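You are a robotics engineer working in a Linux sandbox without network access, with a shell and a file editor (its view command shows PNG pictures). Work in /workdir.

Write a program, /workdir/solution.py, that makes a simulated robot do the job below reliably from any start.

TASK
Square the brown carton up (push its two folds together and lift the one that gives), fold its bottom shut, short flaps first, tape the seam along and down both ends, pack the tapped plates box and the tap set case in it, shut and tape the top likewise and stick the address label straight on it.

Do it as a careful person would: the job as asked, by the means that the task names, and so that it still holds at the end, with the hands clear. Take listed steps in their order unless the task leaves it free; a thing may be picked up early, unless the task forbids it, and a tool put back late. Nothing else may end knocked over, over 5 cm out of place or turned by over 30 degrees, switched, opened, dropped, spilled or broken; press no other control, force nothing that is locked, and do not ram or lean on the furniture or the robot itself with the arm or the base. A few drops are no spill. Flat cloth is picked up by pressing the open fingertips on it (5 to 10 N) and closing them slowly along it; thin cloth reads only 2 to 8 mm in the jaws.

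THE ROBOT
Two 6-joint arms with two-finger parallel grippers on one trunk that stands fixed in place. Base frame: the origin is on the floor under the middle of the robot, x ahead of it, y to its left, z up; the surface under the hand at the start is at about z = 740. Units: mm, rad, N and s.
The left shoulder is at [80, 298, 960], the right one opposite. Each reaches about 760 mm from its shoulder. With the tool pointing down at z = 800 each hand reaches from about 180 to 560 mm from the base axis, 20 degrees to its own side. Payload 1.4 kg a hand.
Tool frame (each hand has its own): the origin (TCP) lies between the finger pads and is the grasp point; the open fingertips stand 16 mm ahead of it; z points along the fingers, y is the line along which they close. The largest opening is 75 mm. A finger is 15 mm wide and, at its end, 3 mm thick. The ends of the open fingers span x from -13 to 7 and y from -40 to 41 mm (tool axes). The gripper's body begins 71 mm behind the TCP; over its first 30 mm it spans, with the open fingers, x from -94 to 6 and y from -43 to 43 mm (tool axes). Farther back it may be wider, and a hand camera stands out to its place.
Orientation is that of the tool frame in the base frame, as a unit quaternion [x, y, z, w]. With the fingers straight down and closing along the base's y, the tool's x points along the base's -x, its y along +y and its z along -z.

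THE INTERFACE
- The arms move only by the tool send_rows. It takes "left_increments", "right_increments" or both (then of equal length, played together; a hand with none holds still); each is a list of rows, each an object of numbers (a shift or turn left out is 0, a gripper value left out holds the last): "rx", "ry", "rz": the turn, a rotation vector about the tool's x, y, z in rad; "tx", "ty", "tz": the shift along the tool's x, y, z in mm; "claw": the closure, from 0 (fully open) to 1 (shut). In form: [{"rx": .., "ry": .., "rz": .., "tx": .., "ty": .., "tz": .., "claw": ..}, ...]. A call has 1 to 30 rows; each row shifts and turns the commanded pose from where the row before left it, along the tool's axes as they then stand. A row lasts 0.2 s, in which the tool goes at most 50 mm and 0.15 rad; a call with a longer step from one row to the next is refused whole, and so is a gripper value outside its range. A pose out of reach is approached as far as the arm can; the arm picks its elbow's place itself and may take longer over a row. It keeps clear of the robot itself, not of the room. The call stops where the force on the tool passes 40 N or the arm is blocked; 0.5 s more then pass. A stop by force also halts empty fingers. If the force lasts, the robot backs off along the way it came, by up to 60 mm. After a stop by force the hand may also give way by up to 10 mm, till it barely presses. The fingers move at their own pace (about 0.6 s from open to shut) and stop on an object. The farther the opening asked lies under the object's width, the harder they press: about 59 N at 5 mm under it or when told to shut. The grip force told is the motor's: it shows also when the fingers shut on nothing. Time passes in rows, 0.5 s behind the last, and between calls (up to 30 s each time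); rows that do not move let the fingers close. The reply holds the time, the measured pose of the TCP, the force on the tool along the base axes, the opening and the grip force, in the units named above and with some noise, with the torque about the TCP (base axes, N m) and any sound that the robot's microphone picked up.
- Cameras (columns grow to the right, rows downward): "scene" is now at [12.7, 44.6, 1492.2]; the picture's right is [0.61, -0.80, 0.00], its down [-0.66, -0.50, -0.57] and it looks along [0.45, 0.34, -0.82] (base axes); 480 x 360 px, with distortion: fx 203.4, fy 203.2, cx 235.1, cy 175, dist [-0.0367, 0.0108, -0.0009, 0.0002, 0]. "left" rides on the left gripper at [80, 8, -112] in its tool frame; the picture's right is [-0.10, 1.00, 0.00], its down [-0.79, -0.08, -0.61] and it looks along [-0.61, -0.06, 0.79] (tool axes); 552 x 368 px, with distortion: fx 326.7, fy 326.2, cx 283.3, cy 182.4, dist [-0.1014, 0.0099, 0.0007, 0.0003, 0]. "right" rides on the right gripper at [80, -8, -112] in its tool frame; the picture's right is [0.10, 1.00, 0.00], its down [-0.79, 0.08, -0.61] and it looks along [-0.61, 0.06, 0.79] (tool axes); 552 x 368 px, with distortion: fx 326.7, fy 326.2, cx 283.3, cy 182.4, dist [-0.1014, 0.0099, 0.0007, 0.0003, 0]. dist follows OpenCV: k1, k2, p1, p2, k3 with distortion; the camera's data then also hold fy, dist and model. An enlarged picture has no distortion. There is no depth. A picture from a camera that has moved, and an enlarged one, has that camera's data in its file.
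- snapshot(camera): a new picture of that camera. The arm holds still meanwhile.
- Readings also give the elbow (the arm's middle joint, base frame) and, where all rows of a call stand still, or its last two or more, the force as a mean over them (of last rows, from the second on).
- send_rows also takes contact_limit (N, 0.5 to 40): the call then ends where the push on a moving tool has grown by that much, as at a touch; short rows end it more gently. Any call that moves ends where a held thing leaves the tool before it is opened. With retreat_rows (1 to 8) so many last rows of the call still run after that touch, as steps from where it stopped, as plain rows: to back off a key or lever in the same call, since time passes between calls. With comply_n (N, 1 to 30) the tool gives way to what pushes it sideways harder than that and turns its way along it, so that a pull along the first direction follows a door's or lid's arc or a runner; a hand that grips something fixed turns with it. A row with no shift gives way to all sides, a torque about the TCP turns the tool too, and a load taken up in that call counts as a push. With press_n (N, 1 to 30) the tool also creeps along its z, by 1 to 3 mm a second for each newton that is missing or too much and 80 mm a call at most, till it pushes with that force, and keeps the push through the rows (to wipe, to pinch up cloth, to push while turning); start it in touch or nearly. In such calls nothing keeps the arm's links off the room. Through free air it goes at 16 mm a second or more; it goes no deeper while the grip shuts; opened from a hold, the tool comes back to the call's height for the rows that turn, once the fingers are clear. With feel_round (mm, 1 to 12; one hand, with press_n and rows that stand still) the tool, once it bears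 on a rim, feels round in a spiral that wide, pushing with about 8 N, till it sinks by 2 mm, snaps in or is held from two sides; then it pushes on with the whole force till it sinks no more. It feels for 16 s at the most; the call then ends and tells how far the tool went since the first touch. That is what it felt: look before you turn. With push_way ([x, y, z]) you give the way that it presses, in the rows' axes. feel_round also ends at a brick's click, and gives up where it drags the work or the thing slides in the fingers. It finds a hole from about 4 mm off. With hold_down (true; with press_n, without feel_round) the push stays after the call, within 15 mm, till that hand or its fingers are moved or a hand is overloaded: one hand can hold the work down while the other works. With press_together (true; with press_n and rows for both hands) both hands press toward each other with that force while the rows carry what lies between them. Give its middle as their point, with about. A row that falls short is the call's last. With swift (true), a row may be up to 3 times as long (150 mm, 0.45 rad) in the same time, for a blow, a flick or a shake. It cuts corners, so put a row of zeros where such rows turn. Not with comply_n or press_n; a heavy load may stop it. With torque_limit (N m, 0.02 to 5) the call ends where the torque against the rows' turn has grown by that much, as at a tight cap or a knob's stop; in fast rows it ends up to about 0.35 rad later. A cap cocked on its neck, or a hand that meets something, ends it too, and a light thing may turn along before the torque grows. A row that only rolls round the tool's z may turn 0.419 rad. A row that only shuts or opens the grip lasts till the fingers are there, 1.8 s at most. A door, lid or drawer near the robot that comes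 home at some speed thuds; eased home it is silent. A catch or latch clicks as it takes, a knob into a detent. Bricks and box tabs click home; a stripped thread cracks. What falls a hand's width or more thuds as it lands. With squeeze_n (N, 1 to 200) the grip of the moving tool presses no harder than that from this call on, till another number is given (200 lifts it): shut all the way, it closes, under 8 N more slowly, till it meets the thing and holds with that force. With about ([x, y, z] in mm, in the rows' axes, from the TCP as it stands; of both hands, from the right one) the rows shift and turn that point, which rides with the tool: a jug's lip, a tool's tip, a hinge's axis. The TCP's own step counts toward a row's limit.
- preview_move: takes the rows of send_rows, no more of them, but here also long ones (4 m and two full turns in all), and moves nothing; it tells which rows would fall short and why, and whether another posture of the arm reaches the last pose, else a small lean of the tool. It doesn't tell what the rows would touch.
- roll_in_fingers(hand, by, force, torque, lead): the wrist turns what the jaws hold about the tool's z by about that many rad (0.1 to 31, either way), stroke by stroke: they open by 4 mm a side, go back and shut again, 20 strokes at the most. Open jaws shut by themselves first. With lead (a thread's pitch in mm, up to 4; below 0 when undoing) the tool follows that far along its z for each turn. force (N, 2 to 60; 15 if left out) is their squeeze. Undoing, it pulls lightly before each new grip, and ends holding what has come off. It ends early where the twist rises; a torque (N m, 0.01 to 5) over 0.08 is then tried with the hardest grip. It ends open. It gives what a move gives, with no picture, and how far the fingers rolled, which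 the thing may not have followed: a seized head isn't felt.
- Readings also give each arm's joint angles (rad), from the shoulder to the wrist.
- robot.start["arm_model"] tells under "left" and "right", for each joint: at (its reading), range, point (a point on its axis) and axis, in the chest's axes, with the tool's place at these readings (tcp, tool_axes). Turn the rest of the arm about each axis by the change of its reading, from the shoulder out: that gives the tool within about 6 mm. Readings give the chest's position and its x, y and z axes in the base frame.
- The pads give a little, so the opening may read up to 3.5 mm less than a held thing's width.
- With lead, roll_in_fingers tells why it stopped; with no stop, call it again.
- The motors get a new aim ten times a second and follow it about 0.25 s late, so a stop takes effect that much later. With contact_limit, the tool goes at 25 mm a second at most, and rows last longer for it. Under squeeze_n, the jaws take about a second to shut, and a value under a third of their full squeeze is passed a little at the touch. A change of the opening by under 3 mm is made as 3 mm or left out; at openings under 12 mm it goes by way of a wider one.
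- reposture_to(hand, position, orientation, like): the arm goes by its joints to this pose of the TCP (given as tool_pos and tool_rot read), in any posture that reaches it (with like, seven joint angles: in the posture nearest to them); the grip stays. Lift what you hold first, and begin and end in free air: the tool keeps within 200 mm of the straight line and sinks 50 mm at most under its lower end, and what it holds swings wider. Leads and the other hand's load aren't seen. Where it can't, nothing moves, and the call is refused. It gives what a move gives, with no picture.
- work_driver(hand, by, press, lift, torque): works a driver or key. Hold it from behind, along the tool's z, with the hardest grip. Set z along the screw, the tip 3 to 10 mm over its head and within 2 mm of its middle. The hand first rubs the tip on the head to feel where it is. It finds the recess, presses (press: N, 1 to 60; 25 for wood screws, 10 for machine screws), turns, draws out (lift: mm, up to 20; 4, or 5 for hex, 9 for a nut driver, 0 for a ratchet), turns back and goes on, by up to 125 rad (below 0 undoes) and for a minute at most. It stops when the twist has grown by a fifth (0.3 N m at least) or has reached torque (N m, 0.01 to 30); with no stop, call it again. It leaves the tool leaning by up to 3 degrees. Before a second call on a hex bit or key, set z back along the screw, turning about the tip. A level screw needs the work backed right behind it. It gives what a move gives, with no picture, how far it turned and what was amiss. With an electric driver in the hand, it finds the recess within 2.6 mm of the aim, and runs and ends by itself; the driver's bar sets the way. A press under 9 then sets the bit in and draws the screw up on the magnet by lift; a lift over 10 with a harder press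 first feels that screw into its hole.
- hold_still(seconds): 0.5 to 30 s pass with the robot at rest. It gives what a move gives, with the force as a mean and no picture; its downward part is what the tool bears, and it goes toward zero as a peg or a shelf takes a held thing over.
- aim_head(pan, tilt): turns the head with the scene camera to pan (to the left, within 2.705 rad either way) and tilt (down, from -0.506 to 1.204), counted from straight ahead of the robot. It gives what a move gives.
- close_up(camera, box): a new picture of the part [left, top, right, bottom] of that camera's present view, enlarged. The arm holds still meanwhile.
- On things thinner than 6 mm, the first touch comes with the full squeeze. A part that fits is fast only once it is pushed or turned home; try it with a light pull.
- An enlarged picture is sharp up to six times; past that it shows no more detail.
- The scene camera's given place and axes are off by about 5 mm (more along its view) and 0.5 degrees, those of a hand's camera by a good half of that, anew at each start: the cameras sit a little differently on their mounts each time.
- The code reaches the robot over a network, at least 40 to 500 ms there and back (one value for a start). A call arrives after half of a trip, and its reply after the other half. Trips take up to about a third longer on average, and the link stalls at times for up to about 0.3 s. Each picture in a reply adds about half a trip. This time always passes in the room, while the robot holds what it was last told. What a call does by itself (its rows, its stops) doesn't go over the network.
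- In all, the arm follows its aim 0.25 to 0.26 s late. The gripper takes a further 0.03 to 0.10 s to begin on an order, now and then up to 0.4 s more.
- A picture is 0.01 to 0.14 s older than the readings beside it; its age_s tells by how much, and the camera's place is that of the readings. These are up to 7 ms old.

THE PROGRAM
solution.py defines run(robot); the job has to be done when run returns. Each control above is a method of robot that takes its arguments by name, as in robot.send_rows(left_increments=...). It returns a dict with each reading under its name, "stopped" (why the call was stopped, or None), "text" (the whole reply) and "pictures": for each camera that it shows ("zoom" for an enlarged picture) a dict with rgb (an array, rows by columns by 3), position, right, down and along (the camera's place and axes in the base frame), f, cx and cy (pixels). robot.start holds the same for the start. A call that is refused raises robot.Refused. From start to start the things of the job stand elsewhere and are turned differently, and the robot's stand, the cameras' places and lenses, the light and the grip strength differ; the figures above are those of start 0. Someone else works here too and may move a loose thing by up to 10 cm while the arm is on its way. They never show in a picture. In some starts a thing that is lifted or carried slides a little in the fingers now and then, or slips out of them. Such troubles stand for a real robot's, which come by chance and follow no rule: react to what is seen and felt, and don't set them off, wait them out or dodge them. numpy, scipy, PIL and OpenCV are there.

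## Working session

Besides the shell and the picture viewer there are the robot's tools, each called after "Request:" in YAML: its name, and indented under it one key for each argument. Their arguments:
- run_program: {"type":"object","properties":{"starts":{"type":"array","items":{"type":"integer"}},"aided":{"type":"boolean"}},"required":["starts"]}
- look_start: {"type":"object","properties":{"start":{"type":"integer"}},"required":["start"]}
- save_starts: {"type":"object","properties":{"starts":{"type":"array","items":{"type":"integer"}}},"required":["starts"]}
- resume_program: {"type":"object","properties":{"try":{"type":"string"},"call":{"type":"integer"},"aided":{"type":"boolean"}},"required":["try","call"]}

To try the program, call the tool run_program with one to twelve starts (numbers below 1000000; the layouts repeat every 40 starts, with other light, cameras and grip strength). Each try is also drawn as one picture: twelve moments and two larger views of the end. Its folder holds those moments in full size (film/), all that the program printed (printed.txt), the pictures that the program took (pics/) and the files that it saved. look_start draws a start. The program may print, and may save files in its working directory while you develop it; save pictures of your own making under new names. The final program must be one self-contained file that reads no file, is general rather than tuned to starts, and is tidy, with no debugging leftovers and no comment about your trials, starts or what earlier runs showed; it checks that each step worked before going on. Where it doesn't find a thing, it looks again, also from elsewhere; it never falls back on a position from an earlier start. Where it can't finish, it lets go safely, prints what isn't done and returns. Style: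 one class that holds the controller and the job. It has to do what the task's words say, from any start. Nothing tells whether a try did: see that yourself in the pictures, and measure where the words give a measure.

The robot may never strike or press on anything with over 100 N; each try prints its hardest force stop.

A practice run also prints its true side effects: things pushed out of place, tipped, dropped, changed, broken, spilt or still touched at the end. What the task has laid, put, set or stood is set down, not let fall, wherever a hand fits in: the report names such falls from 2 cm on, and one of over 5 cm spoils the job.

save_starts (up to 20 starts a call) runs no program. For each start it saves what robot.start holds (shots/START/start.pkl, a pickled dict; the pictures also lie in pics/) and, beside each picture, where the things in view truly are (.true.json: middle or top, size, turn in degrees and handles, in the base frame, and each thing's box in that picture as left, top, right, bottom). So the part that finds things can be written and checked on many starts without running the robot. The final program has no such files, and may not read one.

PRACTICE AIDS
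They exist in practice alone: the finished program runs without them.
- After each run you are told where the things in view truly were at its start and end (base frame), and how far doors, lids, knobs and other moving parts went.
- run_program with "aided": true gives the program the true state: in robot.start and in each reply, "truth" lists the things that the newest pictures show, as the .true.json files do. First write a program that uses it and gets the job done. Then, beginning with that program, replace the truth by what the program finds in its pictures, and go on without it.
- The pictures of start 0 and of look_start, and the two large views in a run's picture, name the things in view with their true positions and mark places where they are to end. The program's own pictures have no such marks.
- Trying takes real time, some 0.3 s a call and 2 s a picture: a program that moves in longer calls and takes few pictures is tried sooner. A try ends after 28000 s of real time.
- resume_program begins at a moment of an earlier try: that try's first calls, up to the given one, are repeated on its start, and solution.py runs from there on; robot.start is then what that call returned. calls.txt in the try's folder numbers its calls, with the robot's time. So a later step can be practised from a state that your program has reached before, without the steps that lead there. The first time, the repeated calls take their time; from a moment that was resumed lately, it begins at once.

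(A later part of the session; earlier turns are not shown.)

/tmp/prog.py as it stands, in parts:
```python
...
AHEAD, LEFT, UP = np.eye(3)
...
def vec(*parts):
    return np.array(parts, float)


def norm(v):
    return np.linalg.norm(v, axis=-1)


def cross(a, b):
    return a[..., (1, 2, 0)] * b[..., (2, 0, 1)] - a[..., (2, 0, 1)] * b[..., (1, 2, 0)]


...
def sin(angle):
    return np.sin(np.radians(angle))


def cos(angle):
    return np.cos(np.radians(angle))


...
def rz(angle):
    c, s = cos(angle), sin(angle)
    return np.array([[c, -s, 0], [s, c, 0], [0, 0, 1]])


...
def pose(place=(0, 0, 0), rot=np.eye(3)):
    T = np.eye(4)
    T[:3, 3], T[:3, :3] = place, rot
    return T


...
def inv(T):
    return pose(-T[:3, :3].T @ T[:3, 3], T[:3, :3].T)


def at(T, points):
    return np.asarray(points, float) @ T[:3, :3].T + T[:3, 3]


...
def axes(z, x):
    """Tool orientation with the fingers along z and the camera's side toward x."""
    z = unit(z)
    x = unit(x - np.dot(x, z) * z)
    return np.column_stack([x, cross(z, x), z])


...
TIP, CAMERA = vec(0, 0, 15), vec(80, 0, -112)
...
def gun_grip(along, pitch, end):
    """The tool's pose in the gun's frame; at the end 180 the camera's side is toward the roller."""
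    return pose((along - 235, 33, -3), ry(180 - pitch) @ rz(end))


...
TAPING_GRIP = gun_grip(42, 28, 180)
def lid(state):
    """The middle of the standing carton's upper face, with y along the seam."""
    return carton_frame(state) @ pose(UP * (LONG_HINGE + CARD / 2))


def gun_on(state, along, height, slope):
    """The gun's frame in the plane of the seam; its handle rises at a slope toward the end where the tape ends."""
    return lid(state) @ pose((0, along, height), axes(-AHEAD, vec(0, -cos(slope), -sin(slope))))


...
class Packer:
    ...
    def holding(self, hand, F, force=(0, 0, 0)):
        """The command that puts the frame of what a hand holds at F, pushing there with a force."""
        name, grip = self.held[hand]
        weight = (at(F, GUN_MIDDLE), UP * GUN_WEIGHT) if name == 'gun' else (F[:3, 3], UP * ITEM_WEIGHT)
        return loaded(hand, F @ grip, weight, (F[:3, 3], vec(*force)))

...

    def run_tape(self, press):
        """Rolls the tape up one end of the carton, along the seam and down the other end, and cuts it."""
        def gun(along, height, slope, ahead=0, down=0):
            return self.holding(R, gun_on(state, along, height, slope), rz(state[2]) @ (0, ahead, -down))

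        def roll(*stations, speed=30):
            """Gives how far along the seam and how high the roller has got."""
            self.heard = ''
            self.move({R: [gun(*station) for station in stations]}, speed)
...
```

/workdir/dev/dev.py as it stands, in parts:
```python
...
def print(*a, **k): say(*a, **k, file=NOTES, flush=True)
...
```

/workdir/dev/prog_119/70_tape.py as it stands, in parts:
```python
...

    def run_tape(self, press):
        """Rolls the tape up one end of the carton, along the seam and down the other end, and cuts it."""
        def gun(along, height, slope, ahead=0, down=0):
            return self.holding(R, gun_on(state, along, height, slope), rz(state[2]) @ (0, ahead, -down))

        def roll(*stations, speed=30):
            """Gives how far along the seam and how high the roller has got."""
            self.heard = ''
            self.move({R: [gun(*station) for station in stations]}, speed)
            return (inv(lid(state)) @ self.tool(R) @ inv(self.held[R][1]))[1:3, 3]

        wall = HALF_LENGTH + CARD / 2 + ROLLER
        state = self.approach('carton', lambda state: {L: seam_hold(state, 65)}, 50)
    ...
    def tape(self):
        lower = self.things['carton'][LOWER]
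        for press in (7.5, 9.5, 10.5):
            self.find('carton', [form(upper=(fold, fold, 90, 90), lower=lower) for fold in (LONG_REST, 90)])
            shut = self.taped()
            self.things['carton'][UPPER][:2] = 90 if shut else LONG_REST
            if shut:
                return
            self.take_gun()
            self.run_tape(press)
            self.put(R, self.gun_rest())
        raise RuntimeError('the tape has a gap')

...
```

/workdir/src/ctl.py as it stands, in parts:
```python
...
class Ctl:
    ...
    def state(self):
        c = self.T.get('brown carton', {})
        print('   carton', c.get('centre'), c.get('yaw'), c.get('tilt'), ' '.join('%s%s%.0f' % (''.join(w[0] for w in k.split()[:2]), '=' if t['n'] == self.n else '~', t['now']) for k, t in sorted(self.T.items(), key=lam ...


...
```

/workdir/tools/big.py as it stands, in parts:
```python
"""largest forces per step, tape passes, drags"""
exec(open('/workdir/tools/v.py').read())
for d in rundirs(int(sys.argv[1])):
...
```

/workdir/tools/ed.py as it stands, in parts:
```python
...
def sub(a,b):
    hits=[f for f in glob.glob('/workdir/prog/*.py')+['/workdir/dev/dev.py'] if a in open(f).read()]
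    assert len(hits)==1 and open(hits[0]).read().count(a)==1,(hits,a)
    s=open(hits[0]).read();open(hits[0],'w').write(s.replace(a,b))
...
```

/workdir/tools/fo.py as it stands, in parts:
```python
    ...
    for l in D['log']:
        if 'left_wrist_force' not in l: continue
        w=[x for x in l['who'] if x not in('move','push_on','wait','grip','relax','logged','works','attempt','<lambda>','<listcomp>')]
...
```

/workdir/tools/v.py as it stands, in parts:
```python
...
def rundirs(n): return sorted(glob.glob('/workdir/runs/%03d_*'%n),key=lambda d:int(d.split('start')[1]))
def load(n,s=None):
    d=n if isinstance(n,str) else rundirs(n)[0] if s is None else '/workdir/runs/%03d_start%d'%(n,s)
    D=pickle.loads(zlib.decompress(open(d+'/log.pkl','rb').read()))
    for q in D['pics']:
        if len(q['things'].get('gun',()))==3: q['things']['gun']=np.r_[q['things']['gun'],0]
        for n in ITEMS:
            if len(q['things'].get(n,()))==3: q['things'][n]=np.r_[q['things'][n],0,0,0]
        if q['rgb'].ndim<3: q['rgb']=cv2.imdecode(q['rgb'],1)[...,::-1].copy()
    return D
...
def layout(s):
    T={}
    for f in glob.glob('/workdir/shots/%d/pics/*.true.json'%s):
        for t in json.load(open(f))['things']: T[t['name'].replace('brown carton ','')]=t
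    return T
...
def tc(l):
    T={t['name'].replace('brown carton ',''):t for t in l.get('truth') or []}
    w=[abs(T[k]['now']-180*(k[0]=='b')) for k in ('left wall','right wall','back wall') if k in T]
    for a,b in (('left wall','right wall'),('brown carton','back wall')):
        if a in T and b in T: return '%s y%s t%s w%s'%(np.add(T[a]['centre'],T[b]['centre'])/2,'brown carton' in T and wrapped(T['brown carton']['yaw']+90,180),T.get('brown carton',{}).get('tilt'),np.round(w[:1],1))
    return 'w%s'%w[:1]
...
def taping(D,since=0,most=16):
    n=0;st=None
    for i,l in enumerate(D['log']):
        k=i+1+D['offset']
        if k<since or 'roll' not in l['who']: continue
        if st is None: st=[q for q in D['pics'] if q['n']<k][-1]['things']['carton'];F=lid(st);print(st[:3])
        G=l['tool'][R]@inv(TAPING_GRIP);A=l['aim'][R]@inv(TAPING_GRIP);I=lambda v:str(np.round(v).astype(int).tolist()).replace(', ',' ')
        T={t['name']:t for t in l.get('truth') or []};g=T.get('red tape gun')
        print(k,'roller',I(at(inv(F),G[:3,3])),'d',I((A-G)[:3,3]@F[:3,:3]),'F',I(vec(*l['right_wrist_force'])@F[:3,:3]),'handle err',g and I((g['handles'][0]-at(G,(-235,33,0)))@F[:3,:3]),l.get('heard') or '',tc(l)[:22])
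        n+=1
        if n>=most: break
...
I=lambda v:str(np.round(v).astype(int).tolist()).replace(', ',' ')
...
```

```bash
cd /workdir && cat > /tmp/a.py <<'E'
exec(open('/workdir/tools/v.py').read())
D=load(119,144);taping(D,1040,45)
print()
taping(D,200,15)
for k in (590,634,635,636,688,689,1100,1160):
    l=D['log'][k-1];T={t['name'].replace('brown carton ',''):t for t in l.get('truth') or []}
    print(k,[(n,round(t['now'],1)) for n,t in T.items() if 'flap' in n],[(n,t['centre'],t.get('tilt')) for n,t in T.items() if 'tap ' in n or 'plates' in n])
E
python3 /tmp/a.py
```

```text
[405.6 -36.5  55.9]
1060 roller [0 -135 -54] d [14 -10 67] F [0 0 -4] handle err [10 -10 2]  [417.5 -35.  787. ] yF
1061 roller [2 -103 -54] d [12 -43 9] F [0 -7 -4] handle err [9 -15 2] rip [417.5 -35.  787. ] yF
1062 roller [2 -103 -9] d [-14 91 -21] F [1 -8 -4] handle err [8 -15 1] snap, rip [417. -35. 787.] yFals
1063 roller [1 -87 34] d [-11 75 -17] F [0 -1 -4] handle err [10 -11 0]  [417.5 -35.  787. ] yF
1064 roller [-6 -92 8] d [21 -5 37] F [0 1 4] handle err [11 -8 4]  [417.5 -35.  787. ] yF
1065 roller [7 -70 7] d [-22 -33 -10] F [-1 -2 9] handle err [9 -11 4] rip [417.5 -35.  787. ] yF
1074 roller [4 22 8] d [-26 -78 -20] F [0 -1 6] handle err [9 -12 3] rip, rip, rip, rip [417.5 -35.  787. ] yF
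1075 roller [-1 80 8] d [-35 -32 -30] F [1 -2 6] handle err [8 -12 2] rip, rip [417.5 -35.  787. ] yF
1076 roller [-2 126 -5] d [-17 -21 -16] F [-1 -1 -4] handle err [8 -9 -2]  [417.5 -35.  787. ] yF
1077 roller [-1 128 -18] d [5 -9 25] F [0 -1 -4] handle err [8 -9 -2]  [417.5 -35.  787. ] yF
1078 roller [-2 113 -18] d [5 7 12] F [-1 2 -4] handle err [8 -6 -2]  [417.5 -35.  787. ] yF
1079 roller [-4 109 -18] d [-3 -18 20] F [-1 8 -4] handle err [8 -5 1]  [417.5 -35.  787. ] yF
1080 roller [-3 109 -60] d [-30 -57 84] F [0 8 -3] handle err [8 -5 1]  [417.5 -35.  787. ] yF
1081 roller [2 113 -58] d [-35 -61 40] F [0 6 -3] handle err [8 -7 -1] snap [417.5 -35.  787. ] yF
1082 roller [2 150 46] d [-10 -72 -83] F [-1 0 -6] handle err [9 -9 -3]  [417.5 -35.  787. ] yF
1120 roller [0 -134 -52] d [14 -10 65] F [0 0 -3] handle err [10 -10 0]  [417.5 -35.  787. ] yF
1121 roller [3 -103 -54] d [11 -42 9] F [-1 -7 -6] handle err [8 -15 1] rip [417.5 -35.  787. ] yF
1122 roller [3 -102 -10] d [-14 91 -20] F [1 -8 -6] handle err [9 -14 0] snap, rip [417.5 -35.  787. ] yF
1123 roller [0 -87 34] d [-11 75 -17] F [1 -1 -4] handle err [9 -12 -2]  [417.5 -35.  787. ] yF
1124 roller [-5 -90 8] d [20 -7 37] F [-1 0 7] handle err [10 -10 3]  [417.5 -35.5 787. ] yF
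1125 roller [6 -62 9] d [-20 -41 -12] F [0 -2 6] handle err [9 -11 1] rip [417.5 -35.5 787. ] yF
1136 roller [5 31 10] d [-16 -85 -12] F [0 0 5] handle err [8 -13 1] rip, rip, rip, rip, rip [417.5 -35.5 787. ] yF
1137 roller [2 85 10] d [-21 -39 -19] F [0 -1 4] handle err [8 -12 0] rip, rip, rip [417.5 -35.5 787. ] yF
1138 roller [-3 118 1] d [-6 -20 -8] F [-1 -1 -4] handle err [7 -9 -3] rip [417.5 -35.5 787. ] yF
1139 roller [0 129 -17] d [4 -12 25] F [0 -1 -5] handle err [8 -9 -2]  [417.5 -35.5 787. ] yF
1140 roller [-1 114 -17] d [5 7 12] F [1 3 -4] handle err [7 -8 -2]  [417.5 -35.5 787. ] yF
1141 roller [-5 111 -18] d [-2 -19 20] F [0 9 -4] handle err [8 -5 0]  [417.5 -35.5 787. ] yF
1142 roller [-3 111 -58] d [-30 -58 83] F [0 7 -3] handle err [8 -6 1] rip, snap, rip [417.5 -35.5 787. ] yF
1143 roller [2 113 -57] d [-36 -60 39] F [0 4 -4] handle err [7 -7 -1] snap [417.5 -35.5 787. ] yF
1144 roller [2 151 45] d [-10 -72 -82] F [1 -1 -5] handle err [8 -10 -3]  [417.5 -35.5 787. ] yF

[408.9 -31.3  60.4]
376 roller [0 -134 -56] d [13 -10 68] F [1 -2 -4] handle err [10 -10 -1]  [417.5 -29.5 856. ] y6
377 roller [0 -100 -55] d [12 -44 9] F [0 -9 -3] handle err [7 -16 0]  [417.5 -29.5 856. ] y6
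378 roller [-3 -98 -9] d [-6 88 -18] F [-2 -5 -6] handle err [7 -15 2] rip [415.5 -29.5 857.5] y6
379 roller [-1 -86 34] d [-8 76 -14] F [0 1 -4] handle err [8 -12 0]  [417.  -30.5 856. ] y6
380 roller [-4 -91 8] d [17 -5 36] F [-1 0 7] handle err [9 -11 4] rip [417.  -30.5 856. ] y6
381 roller [7 -64 10] d [-19 -42 -12] F [0 -2 5] handle err [8 -12 3] rip [417.  -30.5 856. ] y6
391 roller [6 27 10] d [-15 -85 -12] F [0 -1 6] handle err [7 -11 2] rip, rip, rip, rip [416.5 -31.5 856. ] y6
392 roller [-1 81 11] d [-17 -38 -21] F [0 -1 4] handle err [6 -12 0] rip, rip, rip, rip [416.5 -31.5 856. ] y6
393 roller [-2 126 -5] d [-8 -28 -4] F [0 0 -3] handle err [7 -9 -3] rip [416.5 -31.5 856. ] y6
394 roller [0 128 -18] d [4 -9 26] F [-1 0 -4] handle err [7 -9 -3]  [416.5 -31.5 856. ] y6
395 roller [0 115 -18] d [5 5 13] F [1 3 -4] handle err [7 -6 -3]  [416.5 -31.5 856. ] y6
396 roller [-4 111 -17] d [-2 -19 19] F [1 7 -4] handle err [7 -6 -1] rip [417.5 -32.5 856. ] y6
397 roller [-2 112 -58] d [-30 -54 81] F [-1 7 -3] handle err [7 -6 0] rip, rip [418.  -32.5 856. ] y6
398 roller [2 113 -57] d [-34 -56 37] F [1 3 -5] handle err [7 -6 -1] snap [418.  -32.5 856. ] y6
399 roller [1 151 46] d [-8 -70 -83] F [-1 -1 -5] handle err [7 -9 -2]  [418.  -32.5 856. ] y6
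590 [('back top flap', 90.0), ('front top flap', 21.6), ('left top flap', 89.7), ('back bottom flap', 90.0), ('right top flap', 95.7), ('left bottom flap', 89.7), ('front bottom flap', 90.0), ('right bottom flap', 89.7)] [('tapped plates box', [378.0, -44.0, 769.0], 4), ('tap set case', [415.0, 9.0, 761.0], 0)]
634 [('front top flap', 90.4), ('left top flap', 90.0), ('back top flap', 90.3), ('front bottom flap', 90.0), ('left bottom flap', 89.7), ('back bottom flap', 90.0)] [('tapped plates box', [378.0, -44.0, 769.0], 4), ('tap set case', [415.0, 9.0, 761.0], 0)]
635 [('front top flap', 90.4), ('left top flap', 90.0), ('back top flap', 90.3), ('front bottom flap', 90.0), ('left bottom flap', 89.7), ('back bottom flap', 90.0)] [('tapped plates box', [378.0, -44.0, 769.0], 4), ('tap set case', [415.0, 9.0, 761.0], 0)]
636 [('front top flap', 90.4), ('left top flap', 90.0), ('back top flap', 90.3), ('front bottom flap', 90.0), ('left bottom flap', 89.7), ('back bottom flap', 90.0)] [('tapped plates box', [378.0, -44.0, 769.0], 4), ('tap set case', [415.0, 9.0, 761.0], 0)]
688 [('front top flap', 90.4), ('left top flap', 90.0), ('back top flap', 90.3), ('front bottom flap', 90.0), ('right top flap', 95.7), ('left bottom flap', 89.7), ('back bottom flap', 90.0)] [('tapped plates box', [379.0, -45.0, 769.0], 4), ('tap set case', [415.0, 9.0, 761.0], 0)]
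689 [('front top flap', 90.3), ('left top flap', 90.0), ('back top flap', 90.3), ('front bottom flap', 90.0), ('right top flap', 95.7), ('left bottom flap', 89.7), ('back bottom flap', 90.0)] [('tapped plates box', [379.0, -45.0, 769.0], 4), ('tap set case', [415.0, 9.0, 761.0], 0)]
1100 [] [('tapped plates box', [384.0, -49.0, 769.0], 3), ('tap set case', [416.0, 7.0, 761.0], 0)]
1160 [] [('tapped plates box', [384.0, -50.0, 769.0], 3), ('tap set case', [416.0, 7.0, 761.0], 0)]
```

```bash
cd /workdir && cat prog/15_poses.py; ./show bear_down move
```

```text
# How the hands meet the things

PACKED = {'tap set case': (30, 14), 'tapped plates box': (-28, -17)}  # place across the carton, lean of the hand
GRIP_WIDTH = {'gun': 22, **{name: size[1] for name, size in ITEMS.items()}}


def item_grip(name, end, offset, pitch=0):
    """The tool's pose in an item's frame, off its middle and pitched toward the camera's side."""
    height = ITEMS[name][2]
    point = vec(offset, 0, height / 2 - min(height / 2 - 1, 20))
    return pose(rot=rz(end)) @ tip_pose(point, axes((-sin(pitch), 0, -cos(pitch)), AHEAD))


def in_carton(state, name, lift=0):
    """An item's frame over its place in the carton, tilted so that the hand clears the flaps."""
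    (across, lean), (_, half_width, half_height) = PACKED[name], ITEMS[name] / 2
    height = 8 + half_height * cos(lean) + half_width * abs(sin(lean))
    return on_table(state, height + lift) @ pose((across, 27, 0), ry(-lean) @ rz(90))


def gun_grip(along, pitch, end):
    """The tool's pose in the gun's frame; at the end 180 the camera's side is toward the roller."""
    return pose((along - 235, 33, -3), ry(180 - pitch) @ rz(end))


CARRYING_GRIPS = [gun_grip(35, pitch, end) for end in (0, 180) for pitch in (0, 15, -15, 30)]
TURNING_GRIPS = [shifted(gun_grip(-20, pitch, end), UP * 8) for pitch in (180, 165, 195, 150, 210) for end in (0, 180)]
TAPING_GRIP = gun_grip(42, 28, 180)


def lid(state):
    """The middle of the standing carton's upper face, with y along the seam."""
    return carton_frame(state) @ pose(UP * (LONG_HINGE + CARD / 2))


def gun_on(state, along, height, slope):
    """The gun's frame in the plane of the seam; its handle rises at a slope toward the end where the tape ends."""
    return lid(state) @ pose((0, along, height), axes(-AHEAD, vec(0, -cos(slope), -sin(slope))))


def seam_hold(state, height, force=0):
    """The left hand's open fingertips on both long flaps."""
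    T = eased(L, lid(state) @ tip_pose(vec(0, 55, height), axes((0, -0.5, -0.87), LEFT)))
    return loaded(L, T, (at(T, TIP), -UP * force))


def side_hold(state, back, force=0):
    """The left hand's open fingertips on the far long flap, out of the gun's way."""
    T = lid(state) @ tip_pose(vec(53, 30, 1), rz(17) @ axes((-sin(33), 0, -cos(33)), UP), vec(-4, 0, 15 + back))
    return loaded(L, T, (at(T, TIP), -UP * force))


def end_outlook(state):
    """The pose from which the right hand's camera sees the end that is turned away from the robot."""
    eye = vec(-160, -185, 125)
    return lid(state) @ tip_pose(eye, axes(vec(0, -HALF_LENGTH, -30) - eye, UP) @ rz(150) @ ry(22), CAMERA)


def label_grip(pitch, side):
    """The tool's pose in the label's frame: the fingers above and below its near edge, the camera to a side."""
    return tip_pose(vec(14 - LABEL[0] / 2, 0, 0), axes((cos(pitch), 0, -sin(pitch)), LEFT * side))


def label_place(state):
    """The label's frame on the carton: lengthwise on one half of the top, as the leaflet shows it."""
    return lid(state) @ pose((23, 0, 0), rz(-90))


def laying(state, side, angle, back=0):
    """The left hand with the label, which rises at an angle from its far edge on the carton."""
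    return label_place(state) @ pose((99 - 99 * cos(angle) - back, 0, 4 + 99 * sin(angle))) @ label_grip(26, side)


def dabbing(state, along, across=0, height=0, force=0):
    """The right hand's shut fingertips on the label."""
    T = eased(R, label_place(state) @ tip_pose(vec(along, across, height + 4), axes((-0.3, 0.4, -0.87), -LEFT)))
    return loaded(R, T, (at(T, TIP), -UP * force))


def edge_holds(state, station, spare, heights):
    """Shut fingertips on the table at both folds of the flat carton, to slide it."""
    return {hand: eased(hand, on_table(state) @ tip_pose(vec(station, side * (HALF_FLAT + spare), height),
                                                         axes((0, -0.1 * side, -1), -AHEAD)))
            for (hand, side), height in zip(SIDE.items(), np.ones(2) * heights)}


def fold_holds(state, angle=0, radius=120, back=0, height=0):
    """Shut fingertips at the lying carton's folds: the left one a stop, the right one raising its wall."""
    C = on_table(state, height) @ pose((-10, (HALF_WIDTH - 2) * sin(state[SHEAR]), 0))
    point = vec(0, -HALF_LENGTH - radius * cos(angle), radius * sin(angle))
    return {L: C @ tip_pose(vec(0, HALF_LENGTH + 5 + back, 2), axes((0, -sin(52), -cos(52)), -AHEAD) @ ry(-20)),
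            R: eased(R, C @ tip_pose(point, axes((0, 0.3 - angle / 900, -1), -AHEAD)))}


def fold_squeeze(state, height, tilt, force):
    """The right hand pushing along the flat carton, which is tilted up about its left fold."""
    along = rz(state[2]) @ (0, cos(tilt), -sin(tilt))
    point = at(on_table(state, height), (-10, HALF_FLAT + 3, 0)) - along * (2 * HALF_FLAT + 2)
    return loaded(R, eased(R, tip_pose(point, rz(state[2]) @ axes((0, 0.3, -1), -AHEAD))), (point, along * force))


def wall_pinch(point, yaw, spare=0, force=0, tilt=50, follow=0.65):
    """Shut fingertips on both end walls, to slide the carton. The right one is higher, which keeps it square."""
    poses = {}
    for hand, side in SIDE.items():
        inward = rz(yaw) @ LEFT * -side
        tip = point - inward * (HALF_LENGTH + 1.5 + spare) - UP * side * 5
        rot = axes((0, -side * sin(tilt), -cos(tilt)), -AHEAD)
        rot = rz(follow * yaw) @ rot if yaw * side > 0 else rot @ rz(yaw / 2)
        corner = vec(6 * np.clip(rot[:, 0] @ inward * 10, -1, 1), 0, 15)
        poses[hand] = loaded(hand, eased(hand, tip_pose(tip, rot, corner)), (tip, inward * force))
    return poses


def wall_grip(point, yaw, roll, spare=0, force=0):
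    """Shut fingertips nearly square to both end walls, where their pads grip; rolled about the line between them."""
    poses = {}
    for hand, side in SIDE.items():
        inward = rz(yaw) @ LEFT * -side
        tip = point - inward * (HALF_LENGTH + 3 + spare) - UP * side * 3
        arm = bearing(tip - inward * 178 + AHEAD * 40 - base(hand))
        heading = side * max(side * yaw, side * arm - 1)
        rot = rz(heading) @ axes((0, -side * sin(79), -cos(79)), -AHEAD) @ rz(-side * roll)
        poses[hand] = loaded(hand, tip_pose(tip, rot), (tip, inward * force))
    return poses


def facing(x, y):
    """The x, y and yaw of a carton that both hands can grip so at a place."""
    return vec(x, y, bearing((x - base(L)[0], y)))


def across_hinge(hand, H, tilt, lean):
    """Orientation of fingers that close across a hinge, tilted outward and leant back toward their arm."""
    along = H[:3, 1] * np.sign(H[:3, 1] @ {L: (0.25, -1, 0), R: (1, 0.4, 0)}[hand])
    return axes((-H[:3, 0] * sin(tilt) - UP * cos(tilt)) * cos(lean) + along * sin(lean), -along)


def flap_pinch(hand, H, height, out=0):
    """Fingers astride a standing flap."""
    return eased(hand, tip_pose(at(H, (out, 0, height)), across_hinge(hand, H, 0, 24)))


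def short_pinches(state, hands, height):
    return {hand: flap_pinch(hand, hinge(state, {L: LEFT_SHORT, R: RIGHT_SHORT}[hand]), height) for hand in hands}


def flap_point(H, angle):
    """The point of a flap's outer face that is pushed, and the way of the push."""
    flap = H @ pose(rot=ry(-angle))
    return at(flap, (CARD / 2, 0, np.interp(angle, (40, 90), (55, 45)))), -flap[:3, 0]


def on_flap(hand, H, angle, opening=70, tilt=28, lean=0, force=0):
    """The inner one of two open fingers on a flap's outer face."""
    point, way = flap_point(H, angle)
    rot = across_hinge(hand, H, tilt, lean)
    tip = vec(0, -np.sign(rot[:, 1] @ H[:3, 0]) * (opening / 2 + 2), 15)
    return loaded(hand, eased(hand, tip_pose(point, rot, tip), tip), (point, way * force))


def astride(H, angle, opening):
    """The left hand astride the far long flap, with its inner finger on the short flap of a hinge."""
    rot = H[:3, :3] @ axes((-sin(8), 0, -cos(8)), AHEAD)
    return tip_pose(flap_point(H, angle)[0], rot, (-3, -opening / 2, 15))


def together(poses):
    return {hand: [pair[hand] for pair in poses] for hand in poses[0]}
    def bear_down(self, hand, command, enough):
        """Goes through the commands for ever greater forces until the hand feels that it presses hard enough."""
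        for force in range(6, 31, 3):
            self.move({hand: command(force)}, 40)
            if self.readings[hand + '_wrist_force'][2] > enough:
                return
        raise RuntimeError(f'the {hand} hand finds nothing to press on')

    def move(self, goals, speed=150, openings=None, **options):
        """Takes the hands in step along straight lines, each to a pose or through a list of them."""
        goals = {hand: goal if isinstance(goal, list) else [goal] for hand, goal in goals.items()}
        paths = {hand: [self.aim(hand)] for hand in goals}
        for leg in range(max(map(len, goals.values()))):
            ends = {hand: (paths[hand][-1], goal[min(leg, len(goal) - 1)]) for hand, goal in goals.items()}
            steps = [inv(A) @ B for A, B in ends.values()]
            count = 1 + int(max(max(norm(D[:3, 3]) / (0.2 * speed), norm(rotvec(D)) / 0.12) for D in steps))
            for hand, (A, B) in ends.items():
                paths[hand] += [between(A, B, (row + 1) / count) for row in range(count)]
        self.play({hand: path[1:] for hand, path in paths.items()}, openings, **options)
```

```bash
cd /workdir && ls runs/119_start144 runs/119_start144/film; cat runs/119_start144/printed.txt | tail -5; cat > /tmp/a.py <<'E'
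exec(open('/workdir/tools/v.py').read())
D=load(119,144)
for k in (391,392,634,635,687,688,740,1075,1136,1137):
    l=D['log'][k-1];T={t['name'].replace('brown carton ',''):t for t in l.get('truth') or []}
    st=[q for q in D['pics'] if q['n']<k][-1]['things']['carton'];F=lid(st)
    G=inv(F)@l['tool'][R]@inv(TAPING_GRIP)
    g=T.get('red tape gun')
    print(k,'axis',np.degrees(G[:3,2])[1:],'u',np.degrees(np.arctan2(-G[2,0],G[1,0])).round(1),'L',at(inv(F)@l['tool'][L],TIP),l['left_wrist_force'],{a:b for a,b in g.items() if a not in('name','box','size')})
print(l.keys()); print(l['text'][-600:] if 'text' in l else '')
E
python3 /tmp/a.py
```

```text
runs/119_start144:
calls.txt
film
film.png
log.pkl
notes.txt
pics
printed.txt
solution.py

runs/119_start144/film:
00_0s.png
01_71s.png
02_119s.png
03_240s.png
04_476s.png
05_733s.png
06_907s.png
07_1241s.png
08_1707s.png
09_2215s.png
10_2456s.png
11_2632s.png
DONE ['14#759 the tape has a gap', '14#928 the tape has a gap', '14#1094 the tape has a gap']
391 axis [ 0.2 -1.1] u 110.8 L [49.6 32.8 -1.3] [-0.8, 1.8, 23.2] {'centre': [396.0, -18.0, 1066.0], 'yaw': -36.0, 'tilt': 88, 'foot_top_z': [899.0, 1232.0], 'handles': [[354.0, 10.0, 1147.0]]}
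392 axis [ 0.3 -0.1] u 126.9 L [49.7 32.9 -1.4] [-0.2, 1.9, 24.7] {'centre': [310.0, 26.0, 1059.0], 'yaw': -35.0, 'tilt': 88, 'foot_top_z': [898.0, 1219.0], 'handles': [[252.0, 65.0, 1122.0]]}
634 axis [ 0.3 -1. ] u 110.4 L [50.1 33.9 -2.8] [1.0, 2.4, 25.8] {'centre': [393.0, -21.0, 997.0], 'yaw': -41.0, 'tilt': 88, 'foot_top_z': [830.0, 1163.0], 'handles': [[355.0, 10.0, 1078.0]]}
635 axis [ 0.4 -0.1] u 126.1 L [50.1 33.9 -2.8] [0.7, 2.2, 27.0] {'centre': [312.0, 29.0, 990.0], 'yaw': -41.0, 'tilt': 87, 'foot_top_z': [829.0, 1152.0], 'handles': [[259.0, 73.0, 1055.0]]}
687 axis [ 0.4 -0.8] u 111.0 L [51.4 33.7 -2.1] [0.4, 3.7, 24.9] {'centre': [395.0, -23.0, 997.0], 'yaw': -43.0, 'tilt': 87, 'foot_top_z': [830.0, 1164.0], 'handles': [[356.0, 10.0, 1077.0]]}
688 axis [ 0.4 -0.1] u 126.5 L [51.4 33.7 -2.1] [0.9, 1.9, 24.5] {'centre': [312.0, 29.0, 990.0], 'yaw': -41.0, 'tilt': 87, 'foot_top_z': [828.0, 1151.0], 'handles': [[258.0, 74.0, 1053.0]]}
740 axis [ 0.7 -0. ] u 126.5 L [50.7 33.4 -2.2] [0.0, 2.5, 24.4] {'centre': [313.0, 27.0, 990.0], 'yaw': -40.0, 'tilt': 88, 'foot_top_z': [829.0, 1150.0], 'handles': [[259.0, 72.0, 1053.0]]}
1075 axis [ 0.4 -0. ] u 126.7 L [49.6 33.3 -1.9] [0.4, 1.7, 23.9] {'centre': [314.0, 27.0, 989.0], 'yaw': -40.0, 'tilt': 87, 'foot_top_z': [829.0, 1150.0], 'handles': [[259.0, 72.0, 1053.0]]}
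1136 axis [ 0.5 -0.9] u 111.5 L [50.  34.3 -2.8] [0.8, 2.3, 26.5] {'centre': [390.0, -19.0, 997.0], 'yaw': -40.0, 'tilt': 88, 'foot_top_z': [830.0, 1163.0], 'handles': [[350.0, 13.0, 1077.0]]}
1137 axis [ 0.2 -0.3] u 126.4 L [50.  34.3 -2.8] [0.2, 1.7, 26.9] {'centre': [312.0, 31.0, 990.0], 'yaw': -39.0, 'tilt': 88, 'foot_top_z': [829.0, 1151.0], 'handles': [[257.0, 75.0, 1054.0]]}
dict_keys(['stopped', 'text', 'time_s', 'left_tool_pos', 'left_tool_rot', 'left_wrist_force', 'left_ft_torque', 'left_opening', 'left_grip_force', 'left_joint angles', 'left_elbow', 'right_tool_pos', 'right_tool_rot', 'right_wrist_force', 'right_ft_torque', 'right_opening', 'right_grip_force', 'right_joint angles', 'right_elbow', "right joints allow a turn about the tool's z of", 'chest position', 'chest axes', 'head pan, tilt', 'heard', 'truth', 'control', 'who', 'tool', 'aim'])
21, 0.0, 1.597, 0.757, 1.012, 1.627]
left_elbow: [241.2, 230.0, 1158.0]
right_tool_pos: [261.8, 75.8, 1042.3]
right_tool_rot: [-0.504, 0.627, 0.014, 0.593]
right_wrist_force: [0.6, -0.8, 3.6]
right_ft_torque: [-0.23, -0.61, 0.03]
right_opening: 21.8
right_grip_force: 51.0
right_joint angles: [1.339, -0.084, 0.0, 2.182, -0.159, 2.176, -0.438]
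right_elbow: [59.0, -302.1, 1223.0]
right joints allow a turn about the tool's z of: [2.443, -1.571]
chest position: [-0.2, 0.0, 960.1]
chest axes: [[1.0, 0.0, 0.0004], [0.0, 1.0, 0.0], [-0.0004, 0.0, 1.0]]
head pan, tilt: [0.0, 0.951]
heard: rip, rip, rip
```

```bash
cd /workdir && cat > tools/lat.py <<'E'
exec(open('/workdir/tools/v.py').read())
from multiprocessing import Pool
def one(d):
    try: D=pickle.loads(zlib.decompress(open(d+'/log.pkl','rb').read()))
    except Exception as e: return []
    out=[];last={};cur=None
    for i,l in enumerate(D['log']):
        k=i+1+D['offset']
        T={t['name'].replace('brown carton ',''):t for t in l.get('truth') or []};last.update(T)
        if 'run_tape' not in l['who']: cur=None;continue
        if 'roll' not in l['who']: continue
        if cur is None: cur=[os.path.basename(d)+'#%d'%k];out.append(cur)
        st=[q for q in D['pics'] if q['n']<k][-1]['things']['carton'];F=lid(st)
        G=l['tool'][R]@inv(TAPING_GRIP);b=at(inv(F),G[:3,3]);g=T.get('red tape gun')
        if not g or 'left wall' not in last: continue
        a,c=vec(*last['left wall']['centre']),vec(*last['right wall']['centre']);mid=(a+c)/2;y=(a-c)*[1,1,0];y/=norm(y);y*=np.sign(y@F[:3,1]);x=np.cross(y,UP)
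        h=vec(*g['handles'][0]);u=rz(g['yaw'])@vec(norm(G[:2,0]),0,G[2,0])
        cc=(vec(*g['centre'])-h);cu,cv=cc@G[:3,0],cc@G[:3,1]
        lat=(h-mid)@x+235*(u@x)-33*(G[:3,1]@x)
        if abs(b[2]-10)<6 and -80<b[1]<95 or b[2]<-50 and abs(b[1])<118: cur.append('%d:%+.0f(%+.0f)'%(b[1],lat,b[0]))
    return [' '.join(c) for c in out]
with Pool(4) as P:
    for o in P.map(one,[d for n in sys.argv[1:] for d in rundirs(int(n))]):
        for s in o: print(s)
E
python3 tools/lat.py 116 119
```

```text
116_start128#358 -101:-6(-0) -62:+4(+8) 25:+3(+6) 81:-7(-1) 111:+1(-2) 113:+3(+4)
116_start128#603 -104:-8(+3) -65:-0(+6) 28:-3(+4) 78:-9(-2) 108:-6(-3) 111:-4(+2)
116_start129#364 -105:-4(-2) -63:+4(+6) 25:+5(+5) 77:-2(-1) 106:+4(+2) 110:+4(+5)
116_start129#600 -107:-2(+3) -62:+2(+6) 31:+0(+4) 79:-7(-3) 105:-5(-0) 109:-1(+2)
116_start130#395 -104:-9(+0) -65:-1(+6) 25:-3(+5) 79:-13(-3) 107:-7(+0) 111:-3(+3)
116_start130#671 -106:+2(+2) -63:+10(+8) 28:+6(+5) 76:-3(-3) 106:+2(-2) 109:+3(+1)
116_start131#384 -104:-1(+0) -65:+8(+5) 26:+7(+5) 77:+1(-1) 106:+3(-2) 108:+7(+3)
116_start131#615 -105:+5(+3) -61:+11(+6) 29:+9(+6) 76:-1(-1) 105:+6(-2) 108:+9(+3)
116_start132#387 -106:-10(+2) -64:-4(+5) 24:-5(+3) 78:-12(-3) 104:-4(+1) 108:-4(+3)
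116_start132#612 -107:-4(+3) -64:-1(+5) 28:-3(+3) 76:-9(-3) 105:-4(+0) 108:-3(+3)
116_start133#423 -103:-7(+0) -63:+2(+7) 28:+1(+4) 78:-5(-1) 107:+0(+2) 110:+1(+4)
116_start133#657 -106:-2(+3) -61:+3(+6) 28:+0(+4) 78:-6(-2) 106:-3(+1) 109:+1(+3)
116_start134#383 -104:-5(-0) -63:+3(+5) 26:+4(+3) 79:-4(-4) 105:+2(-2) 108:+5(+2)
116_start134#607 -104:-3(+1) -61:+1(+3) 30:-1(+1) 80:-8(-5) 105:-3(-3) 108:-2(+0)
116_start135#366 -102:-9(+2) -67:-1(+8) 24:-1(+7) 79:-9(-1) 110:-7(-3) 111:-4(+2)
116_start135#589 -103:-6(+1) -64:+0(+5) 30:+0(+4) 78:-9(-2) 109:-2(-2) 111:-3(+2)
116_start136#382 -102:-8(+1) -63:+0(+6) 24:+1(+5) 81:-7(-2) 106:-1(-1) 109:-0(+2)
116_start136#611 -105:-3(+3) -60:-1(+3) 30:-2(+2) 76:-8(-3) 105:-3(-2) 107:-2(+1)
116_start137#387 -104:-4(+1) -62:+6(+8) 27:+4(+5) 79:-3(-1) 106:+3(-1) 109:+4(+3)
116_start137#615 -105:-2(+3) -61:+4(+7) 32:+0(+4) 78:-8(-2) 105:-3(-2) 107:-2(+2)
116_start143#427 -104:+13(+1) -63:+15(+7) 24:+15(+5) 78:+9(-1) 110:+15(-2) 112:+16(+3)
116_start143#482 -102:-5(+1) -70:+2(+6) 24:+0(+4) 79:-5(-2) 108:+0(-3) 110:+2(+3)
116_start143#717 -105:-4(+5) -60:-2(+4) 31:-1(+5) 78:-8(-2) 106:-4(-3) 108:-2(+2)
116_start156#384 -103:+4(-0) -65:+10(+5) 24:+9(+5) 78:+1(-3) 110:+9(-0) 112:+9(+4)
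116_start156#612 -106:+6(+2) -63:+12(+6) 32:+9(+5) 78:+1(-1) 104:+4(-2) 107:+7(+3)
119_start138#377 -105:-9(-1) -63:-0(+6) 24:-1(+6) 80:-10(-1) 104:-5(+0) 107:-3(+4)
119_start138#621 -107:+8(+3) -63:+10(+5) 28:+9(+4) 76:-2(-4) 103:+2(-1) 107:+5(+2)
119_start139#384 -104:-6(-0) -63:+2(+5) 24:+3(+5) 77:-3(-1) 104:+1(-1) 107:+1(+2)
119_start139#623 -104:+0(+2) -60:+2(+3) 28:+1(+1) 77:-6(-3) 104:-0(-2) 106:+0(+2)
119_start140#368 -104:-1(+2) -62:+3(+4) 24:+3(+4) 78:-5(-3) 105:-1(-0) 109:-2(+0)
119_start140#607 -103:-7(+2) -61:-2(+5) 28:-3(+5) 78:-9(-2) 103:-6(+0) 107:-4(+2)
119_start141#377 -102:-8(+0) -63:+0(+6) 28:-0(+5) 80:-8(-2) 107:-2(-0) 110:-1(+3)
119_start141#620 -104:-6(+2) -61:+0(+6) 29:-3(+3) 78:-10(-3) 105:-6(-2) 108:-5(+2)
119_start142#367 -105:-12(+1) -63:-5(+4) 26:-8(+3) 81:-12(-1) 106:-9(-0) 109:-8(+3)
119_start142#655 -106:-7(+2) -61:-3(+4) 30:-4(+4) 79:-12(-3) 108:-0(+0) 111:+2(+5)
119_start144#376 -100:-12(+0) -64:-1(+7) 27:-5(+6) 81:-12(-1) 111:-8(-2) 113:-8(+2)
119_start144#618 -104:-11(+4) -63:-4(+5) 27:-8(+5) 81:-17(-1) 110:-14(-3) 113:-13(+2)
119_start144#672 -103:-13(+4) -68:-2(+8) 23:-10(+5) 81:-17(+0) 110:-16(-3) 113:-15(+3)
119_start144#725 -102:-11(+4) -71:-3(+5) 24:-8(+3) 80:-16(-3) 110:-13(-4) 114:-13(+2)
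119_start144#785 -103:-14(+5) -63:-6(+6) 26:-11(+5) 80:-18(-0) 110:-17(-4) 113:-17(+2)
119_start144#838 -102:-12(+2) -71:-3(+8) 24:-10(+5) 81:-15(+1) 111:-14(-2) 113:-13(+3)
119_start144#891 -102:-9(+5) -71:+1(+6) 23:-7(+5) 81:-16(+0) 110:-15(-3) 113:-13(+2)
119_start144#954 -104:-11(+4) -61:-4(+4) 31:-9(+5) 81:-15(+1) 109:-17(-3) 111:-13(+3)
119_start144#1008 -103:-10(+5) -68:-2(+6) 25:-8(+4) 82:-14(-1) 109:-16(-3) 112:-10(+4)
119_start144#1060 -102:-11(+2) -70:-2(+7) 22:-9(+4) 80:-15(-1) 109:-16(-3) 112:-16(+2)
119_start144#1120 -103:-10(+3) -62:-3(+6) 30:-6(+5) 83:-11(+2) 109:-13(-3) 112:-11(+2)
119_start145#385 -102:-11(+1) -63:-3(+6) 27:-4(+4) 77:-13(-2) 104:-7(+2) 108:-5(+4)
119_start145#621 -105:-2(+2) -62:+0(+3) 29:-1(+1) 78:-8(-4) 104:-2(-0) 108:-1(+2)
119_start146#406 -102:-1(+2) -66:+3(+5) 25:+3(+4) 79:-5(-2) 107:-1(-3) 110:+0(+1)
119_start146#643 -104:+4(+2) -64:+6(+6) 29:+3(+3) 80:-7(-4) 111:-4(-4) 113:-1(+2)
119_start147#364 -103:-7(+1) -64:+2(+8) 29:+1(+6) 76:-6(-1) 108:-3(-1) 111:-2(+3)
119_start147#618 -105:-3(+5) -61:+0(+7) 28:-1(+5) 77:-10(-2) 107:-3(-2) 110:-3(+2)
119_start148#358 -102:-10(+1) -65:-3(+6) 25:-3(+6) 80:-11(-1) 109:-11(-1) 112:-9(+3)
119_start148#600 -105:-4(+2) -59:-1(+4) 29:-1(+4) 78:-11(-3) 104:-8(-0) 108:-4(+2)
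119_start149#363 -101:-4(+1) -62:+4(+5) 24:+5(+6) 80:-1(+1) 113:+3(-2) 115:+3(+2)
119_start149#599 -104:-10(+5) -62:+1(+8) 29:-2(+7) 77:-11(-1) 109:-5(-2) 112:-3(+3)
119_start183#367 -103:-4(+1) -61:+3(+5) 27:+3(+5) 80:-1(-0) 109:+3(-1) 112:+6(+5)
119_start183#605 -107:-5(+2) -61:+1(+5) 31:+1(+5) 79:-8(-2) 105:-3(-4) 108:+1(+3)
```

```bash
cd /workdir && cat tools/ed.py && cat > /tmp/e.py <<'E'
exec(open('/workdir/tools/ed.py').read())
sub('''    def run_tape(self, press):
        """Rolls the tape up one end of the carton, along the seam and down the other end, and cuts it."""
        def gun(along, height, slope, ahead=0, down=0):
            return self.holding(R, gun_on(state, along, height, slope), rz(state[2]) @ (0, ahead, -down))
''','''    def run_tape(self, press, aside):
        """Rolls the tape up one end of the carton, along the seam and down the other end, and cuts it."""
        def gun(along, height, slope, ahead=0, down=0):
            across = aside + np.interp(along, *SEAM_STEERING)
            return self.holding(R, gun_on(state, (across, along, height), slope), rz(state[2]) @ (0, ahead, -down))
''')
sub('''def gun_on(state, along, height, slope):
    """The gun's frame in the plane of the seam; its handle rises at a slope toward the end where the tape ends."""
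    return lid(state) @ pose((0, along, height), axes(-AHEAD, vec(0, -cos(slope), -sin(slope))))
''','''def gun_on(state, roller, slope):
    """The gun's frame in line with the seam; its handle rises at a slope toward the end where the tape ends."""
    return lid(state) @ pose(roller, axes(-AHEAD, vec(0, -cos(slope), -sin(slope))))
''')
sub('''TAPING_GRIP = gun_grip(42, 28, 180)
''','''TAPING_GRIP = gun_grip(42, 28, 180)
SEAM_STEERING = (-110, -95, 20, 80, 110, 114), (4, -2, 0, 6, 6, 1)  # along the seam, and across against the wrist's give
''')
sub('''        for press in (7.5, 9.5, 10.5):
''','''        for press, aside in ((7.5, 0), (9, 5), (10, -5)):
''')
sub('''self.run_tape(press)''','''self.run_tape(press, aside)''')
E
python3 /tmp/e.py; grep -n "gun_on" prog/* tools/*.py exp/d2*.py dev/dev.py | head; cat prog/80_pack.py prog/90_job.py
```

```text
import glob
def sub(a,b):
    hits=[f for f in glob.glob('/workdir/prog/*.py')+['/workdir/dev/dev.py'] if a in open(f).read()]
    assert len(hits)==1 and open(hits[0]).read().count(a)==1,(hits,a)
    s=open(hits[0]).read();open(hits[0],'w').write(s.replace(a,b))
def put(code):
    """replace the def of the same name"""
    import re
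    code=code.strip('\n')+'\n';head=re.match(r'( *)def (\w+)\(',code);ind=head.group(1)
    pat=re.compile(r'^%sdef %s\(.*?\n(?=\n*(?:^ {0,%d}\S|\Z))'%(ind,head.group(2),len(ind)),re.S|re.M)
    hits=[f for f in glob.glob('/workdir/prog/*.py') if pat.search(open(f).read())];assert len(hits)==1,(hits,head.group(2))
    s=open(hits[0]).read();open(hits[0],'w').write(pat.sub(lambda m:code,s,1))
prog/15_poses.py:39:def gun_on(state, roller, slope):
prog/70_tape.py:80:            return self.holding(R, gun_on(state, (across, along, height), slope), rz(state[2]) @ (0, ahead, -down))

    # Packing

    def look_inside(self):
        """The shares of blue and of pale things in what the scene camera sees through the carton's opening."""
        state = self.find('carton')
        picture = self.view(corners(carton_solid(state)))
        red, _, blue = channels(picture, self.grey)
        opening = on_table(state, 2 * LONG_HINGE + FLAP), vec(HALF_WIDTH - 12, HALF_LENGTH - 12, 0)
        warmth = (red - blue)[silhouette(picture, [opening])]
        return vec(np.mean(warmth < -0.25), np.mean(abs(warmth) < 0.25))

    def is_fuller(self):
        return abs(self.look_inside() - self.contents).sum() > 0.04

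    def pack(self, name):
        if name not in self.things and self.is_fuller():
            return
        self.at_work()
        self.contents = self.look_inside()
        grips = [item_grip(name, end, 15) for end in (0, 180)]
        state = self.find_item(name)
        if max(self.grip_room(L, name, state, grip) for grip in grips) < 8:
            self.park(name, balls_of(carton_solid(self.things['carton'])))
        self.pick(L, name, grips, ITEM_SQUEEZE)
        self.held[L] = name, grips[0]
        state = self.approach('carton', lambda state: {L: self.holding(L, in_carton(state, name, 180))}, None)
        way = [eased(L, self.holding(L, in_carton(state, name, lift))) for lift in (180, 150, 120, 80, 40)]
        self.move({L: way}, 80)
        self.lower(L, in_carton(state, name))
        self.grip(L, self.opening(L) + 8)
        del self.held[L]
        self.move({L: way[::-1]}, 80)
        if not self.is_fuller():
            raise RuntimeError(f'the {name} is not in the carton')

    # The job

    def let_go(self):
        """Draws the hands out of a step that has gone wrong, and sets down what they still hold."""
        for hand in (R, L):
            name = self.held.get(hand, [None])[0]
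            if name in GRIP_WIDTH and self.opening(hand) < 0.45 * GRIP_WIDTH[name]:
                del self.held[hand]
            self.relax(hand)
            if hand not in self.held:
                self.grip(hand, self.opening(hand) + 8)
        for hand in (R, L):
            way = [eased(hand, shifted(self.aim(hand), UP * (20 if hand in self.held else 50)))]
            while len(way) < 10 and gap(self.balls(hand, way[-1]), self.obstacles()[len(ROBOT):] + TABLE_TOP) < 20:
                way.append(eased(hand, shifted(way[-1], UP * 20)))
            self.move({hand: way}, 60)
            self.stand_clear(hand)
        for hand, (name, _) in list(self.held.items()):
            if name == 'gun':
                self.put(hand, self.gun_rest())
            elif name in ITEMS:
                self.put(hand, self.parking_place(name, balls_of(carton_solid(self.things['carton']))))
        self.stand_clear()

    def attempt(self, step):
        """Whether a step works within a few tries. After each that fails, the hands let go."""
        def works(action):
            try:
                action()
                return True
            except (RuntimeError, self.robot.Refused) as trouble:
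                print(f'Trouble: {trouble}')
                return False

        for _ in range(6):
            if works(step):
                return True
            for _ in range(3):
                if works(self.let_go):
                    break
        return False

    def steps(self):
        return [('find the things', self.calibrate),
                ('square the carton', self.square),
                ('stand it bottom up', self.stand_up),
                ('move it to the work spot', self.settle),
                ('fold the first bottom flap', self.crease_short),
                ('fold the other bottom flaps', self.fold_rest),
                ('tape the bottom', self.tape),
                ('turn the carton upright', self.turn_upright),
                ('move it back to the work spot', self.settle),
                *((f'pack the {name}', lambda name=name: self.pack(name)) for name in ITEMS),
                ('fold the first top flap', self.crease_short),
                ('fold the other top flaps', self.fold_rest),
                ('tape the top', self.tape),
                ('stick the label on', self.label),
                ('press the label down', self.press_label),
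                ('put the tape gun back', self.return_gun)]

    def work(self):
        steps = self.steps()
        while steps and self.attempt(steps[0][1]):
            del steps[0]
        print('Not done: ' + '; '.join(task for task, _ in steps) if steps else 'The carton is packed, taped and labelled.')


def run(robot):
    Packer(robot).work()
```

```bash
cd /workdir && cat runs/119_start142/printed.txt | tail; grep -n "#50[0-9]\|#49[0-9]" runs/119_start142/notes.txt | cut -c1-260; cat > /tmp/a.py <<'E'
exec(open('/workdir/tools/v.py').read())
D=load(119,142)
for k in range(488,512):
    l=D['log'][k-1];T={t['name'].replace('brown carton ',''):t for t in l.get('truth') or []}
    b=T.get('tapped plates box')
    print(k,l['control'][:9],'>'.join(l['who'][-5:-1]),I(at(l['tool'][L],TIP)),I(l['left_wrist_force']),l['left_opening'],b and (b['centre'],b['yaw'],b.get('tilt')),tc(l)[:30],l['stopped'] and l['stopped'][:40])
E
python3 /tmp/a.py
```

```text
DONE ['11#502 stopped in row 8 (left hand): the force on th', '17#739 stopped in row 3 (right hand): the held thing']
10:key 10 #494 [404. -38. 787.] yaw 58 tilt 90 wall []  STALE 
11:  #502 ['pack', 'pick', 'move'] stopped in row 8 (left hand): the force on the tool passed its limit at 40 N (the readings are from after the  []
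12:  #502 <lambda>:1943 pack:1829 pick:1255 move:938 play:926 [404. -38. 787.] yaw 58 tilt 90 wall []  STALE
488 send_rows logged><lambda>>pack>lower [383 11 768] [0 -2 0] 49.9 ([363.0, 497.0, 762.0], -180.0, 0) [403.5 -38.  787. ] y58.0 t90  None
489 send_rows works>logged><lambda>>pack [382 11 768] [-2 0 1] 57.7 ([363.0, 497.0, 762.0], -180.0, 0) [403.5 -38.  787. ] y58.0 t90  None
490 send_rows works>logged><lambda>>pack [377 21 944] [1 -2 0] 57.7 ([363.0, 497.0, 762.0], -180.0, 0) [403.5 -38.  787. ] y58.0 t90  None
491 send_rows is_fuller>look_inside>find>stand_clear [261 488 993] [2 0 0] 57.7 ([363.0, 497.0, 762.0], -180.0, 0) w[] None
492 reposture is_fuller>look_inside>find>stand_clear [261 488 993] [1 1 1] 57.7 ([363.0, 497.0, 762.0], -180.0, 0) w[] NoneTraceback (most recent call last):
  File "/tmp/a.py", line 6, in <module>
    print(k,l['control'][:9],'>'.join(l['who'][-5:-1]),I(at(l['tool'][L],TIP)),I(l['left_wrist_force']),l['left_opening'],b and (b['centre'],b['yaw'],b.get('tilt')),tc(l)[:30],l['stopped'] and l['stopped'][:40])
                                                                                 ~^^^^^^^^^^^^^^^^^^^^
KeyError: 'left_wrist_force'
```

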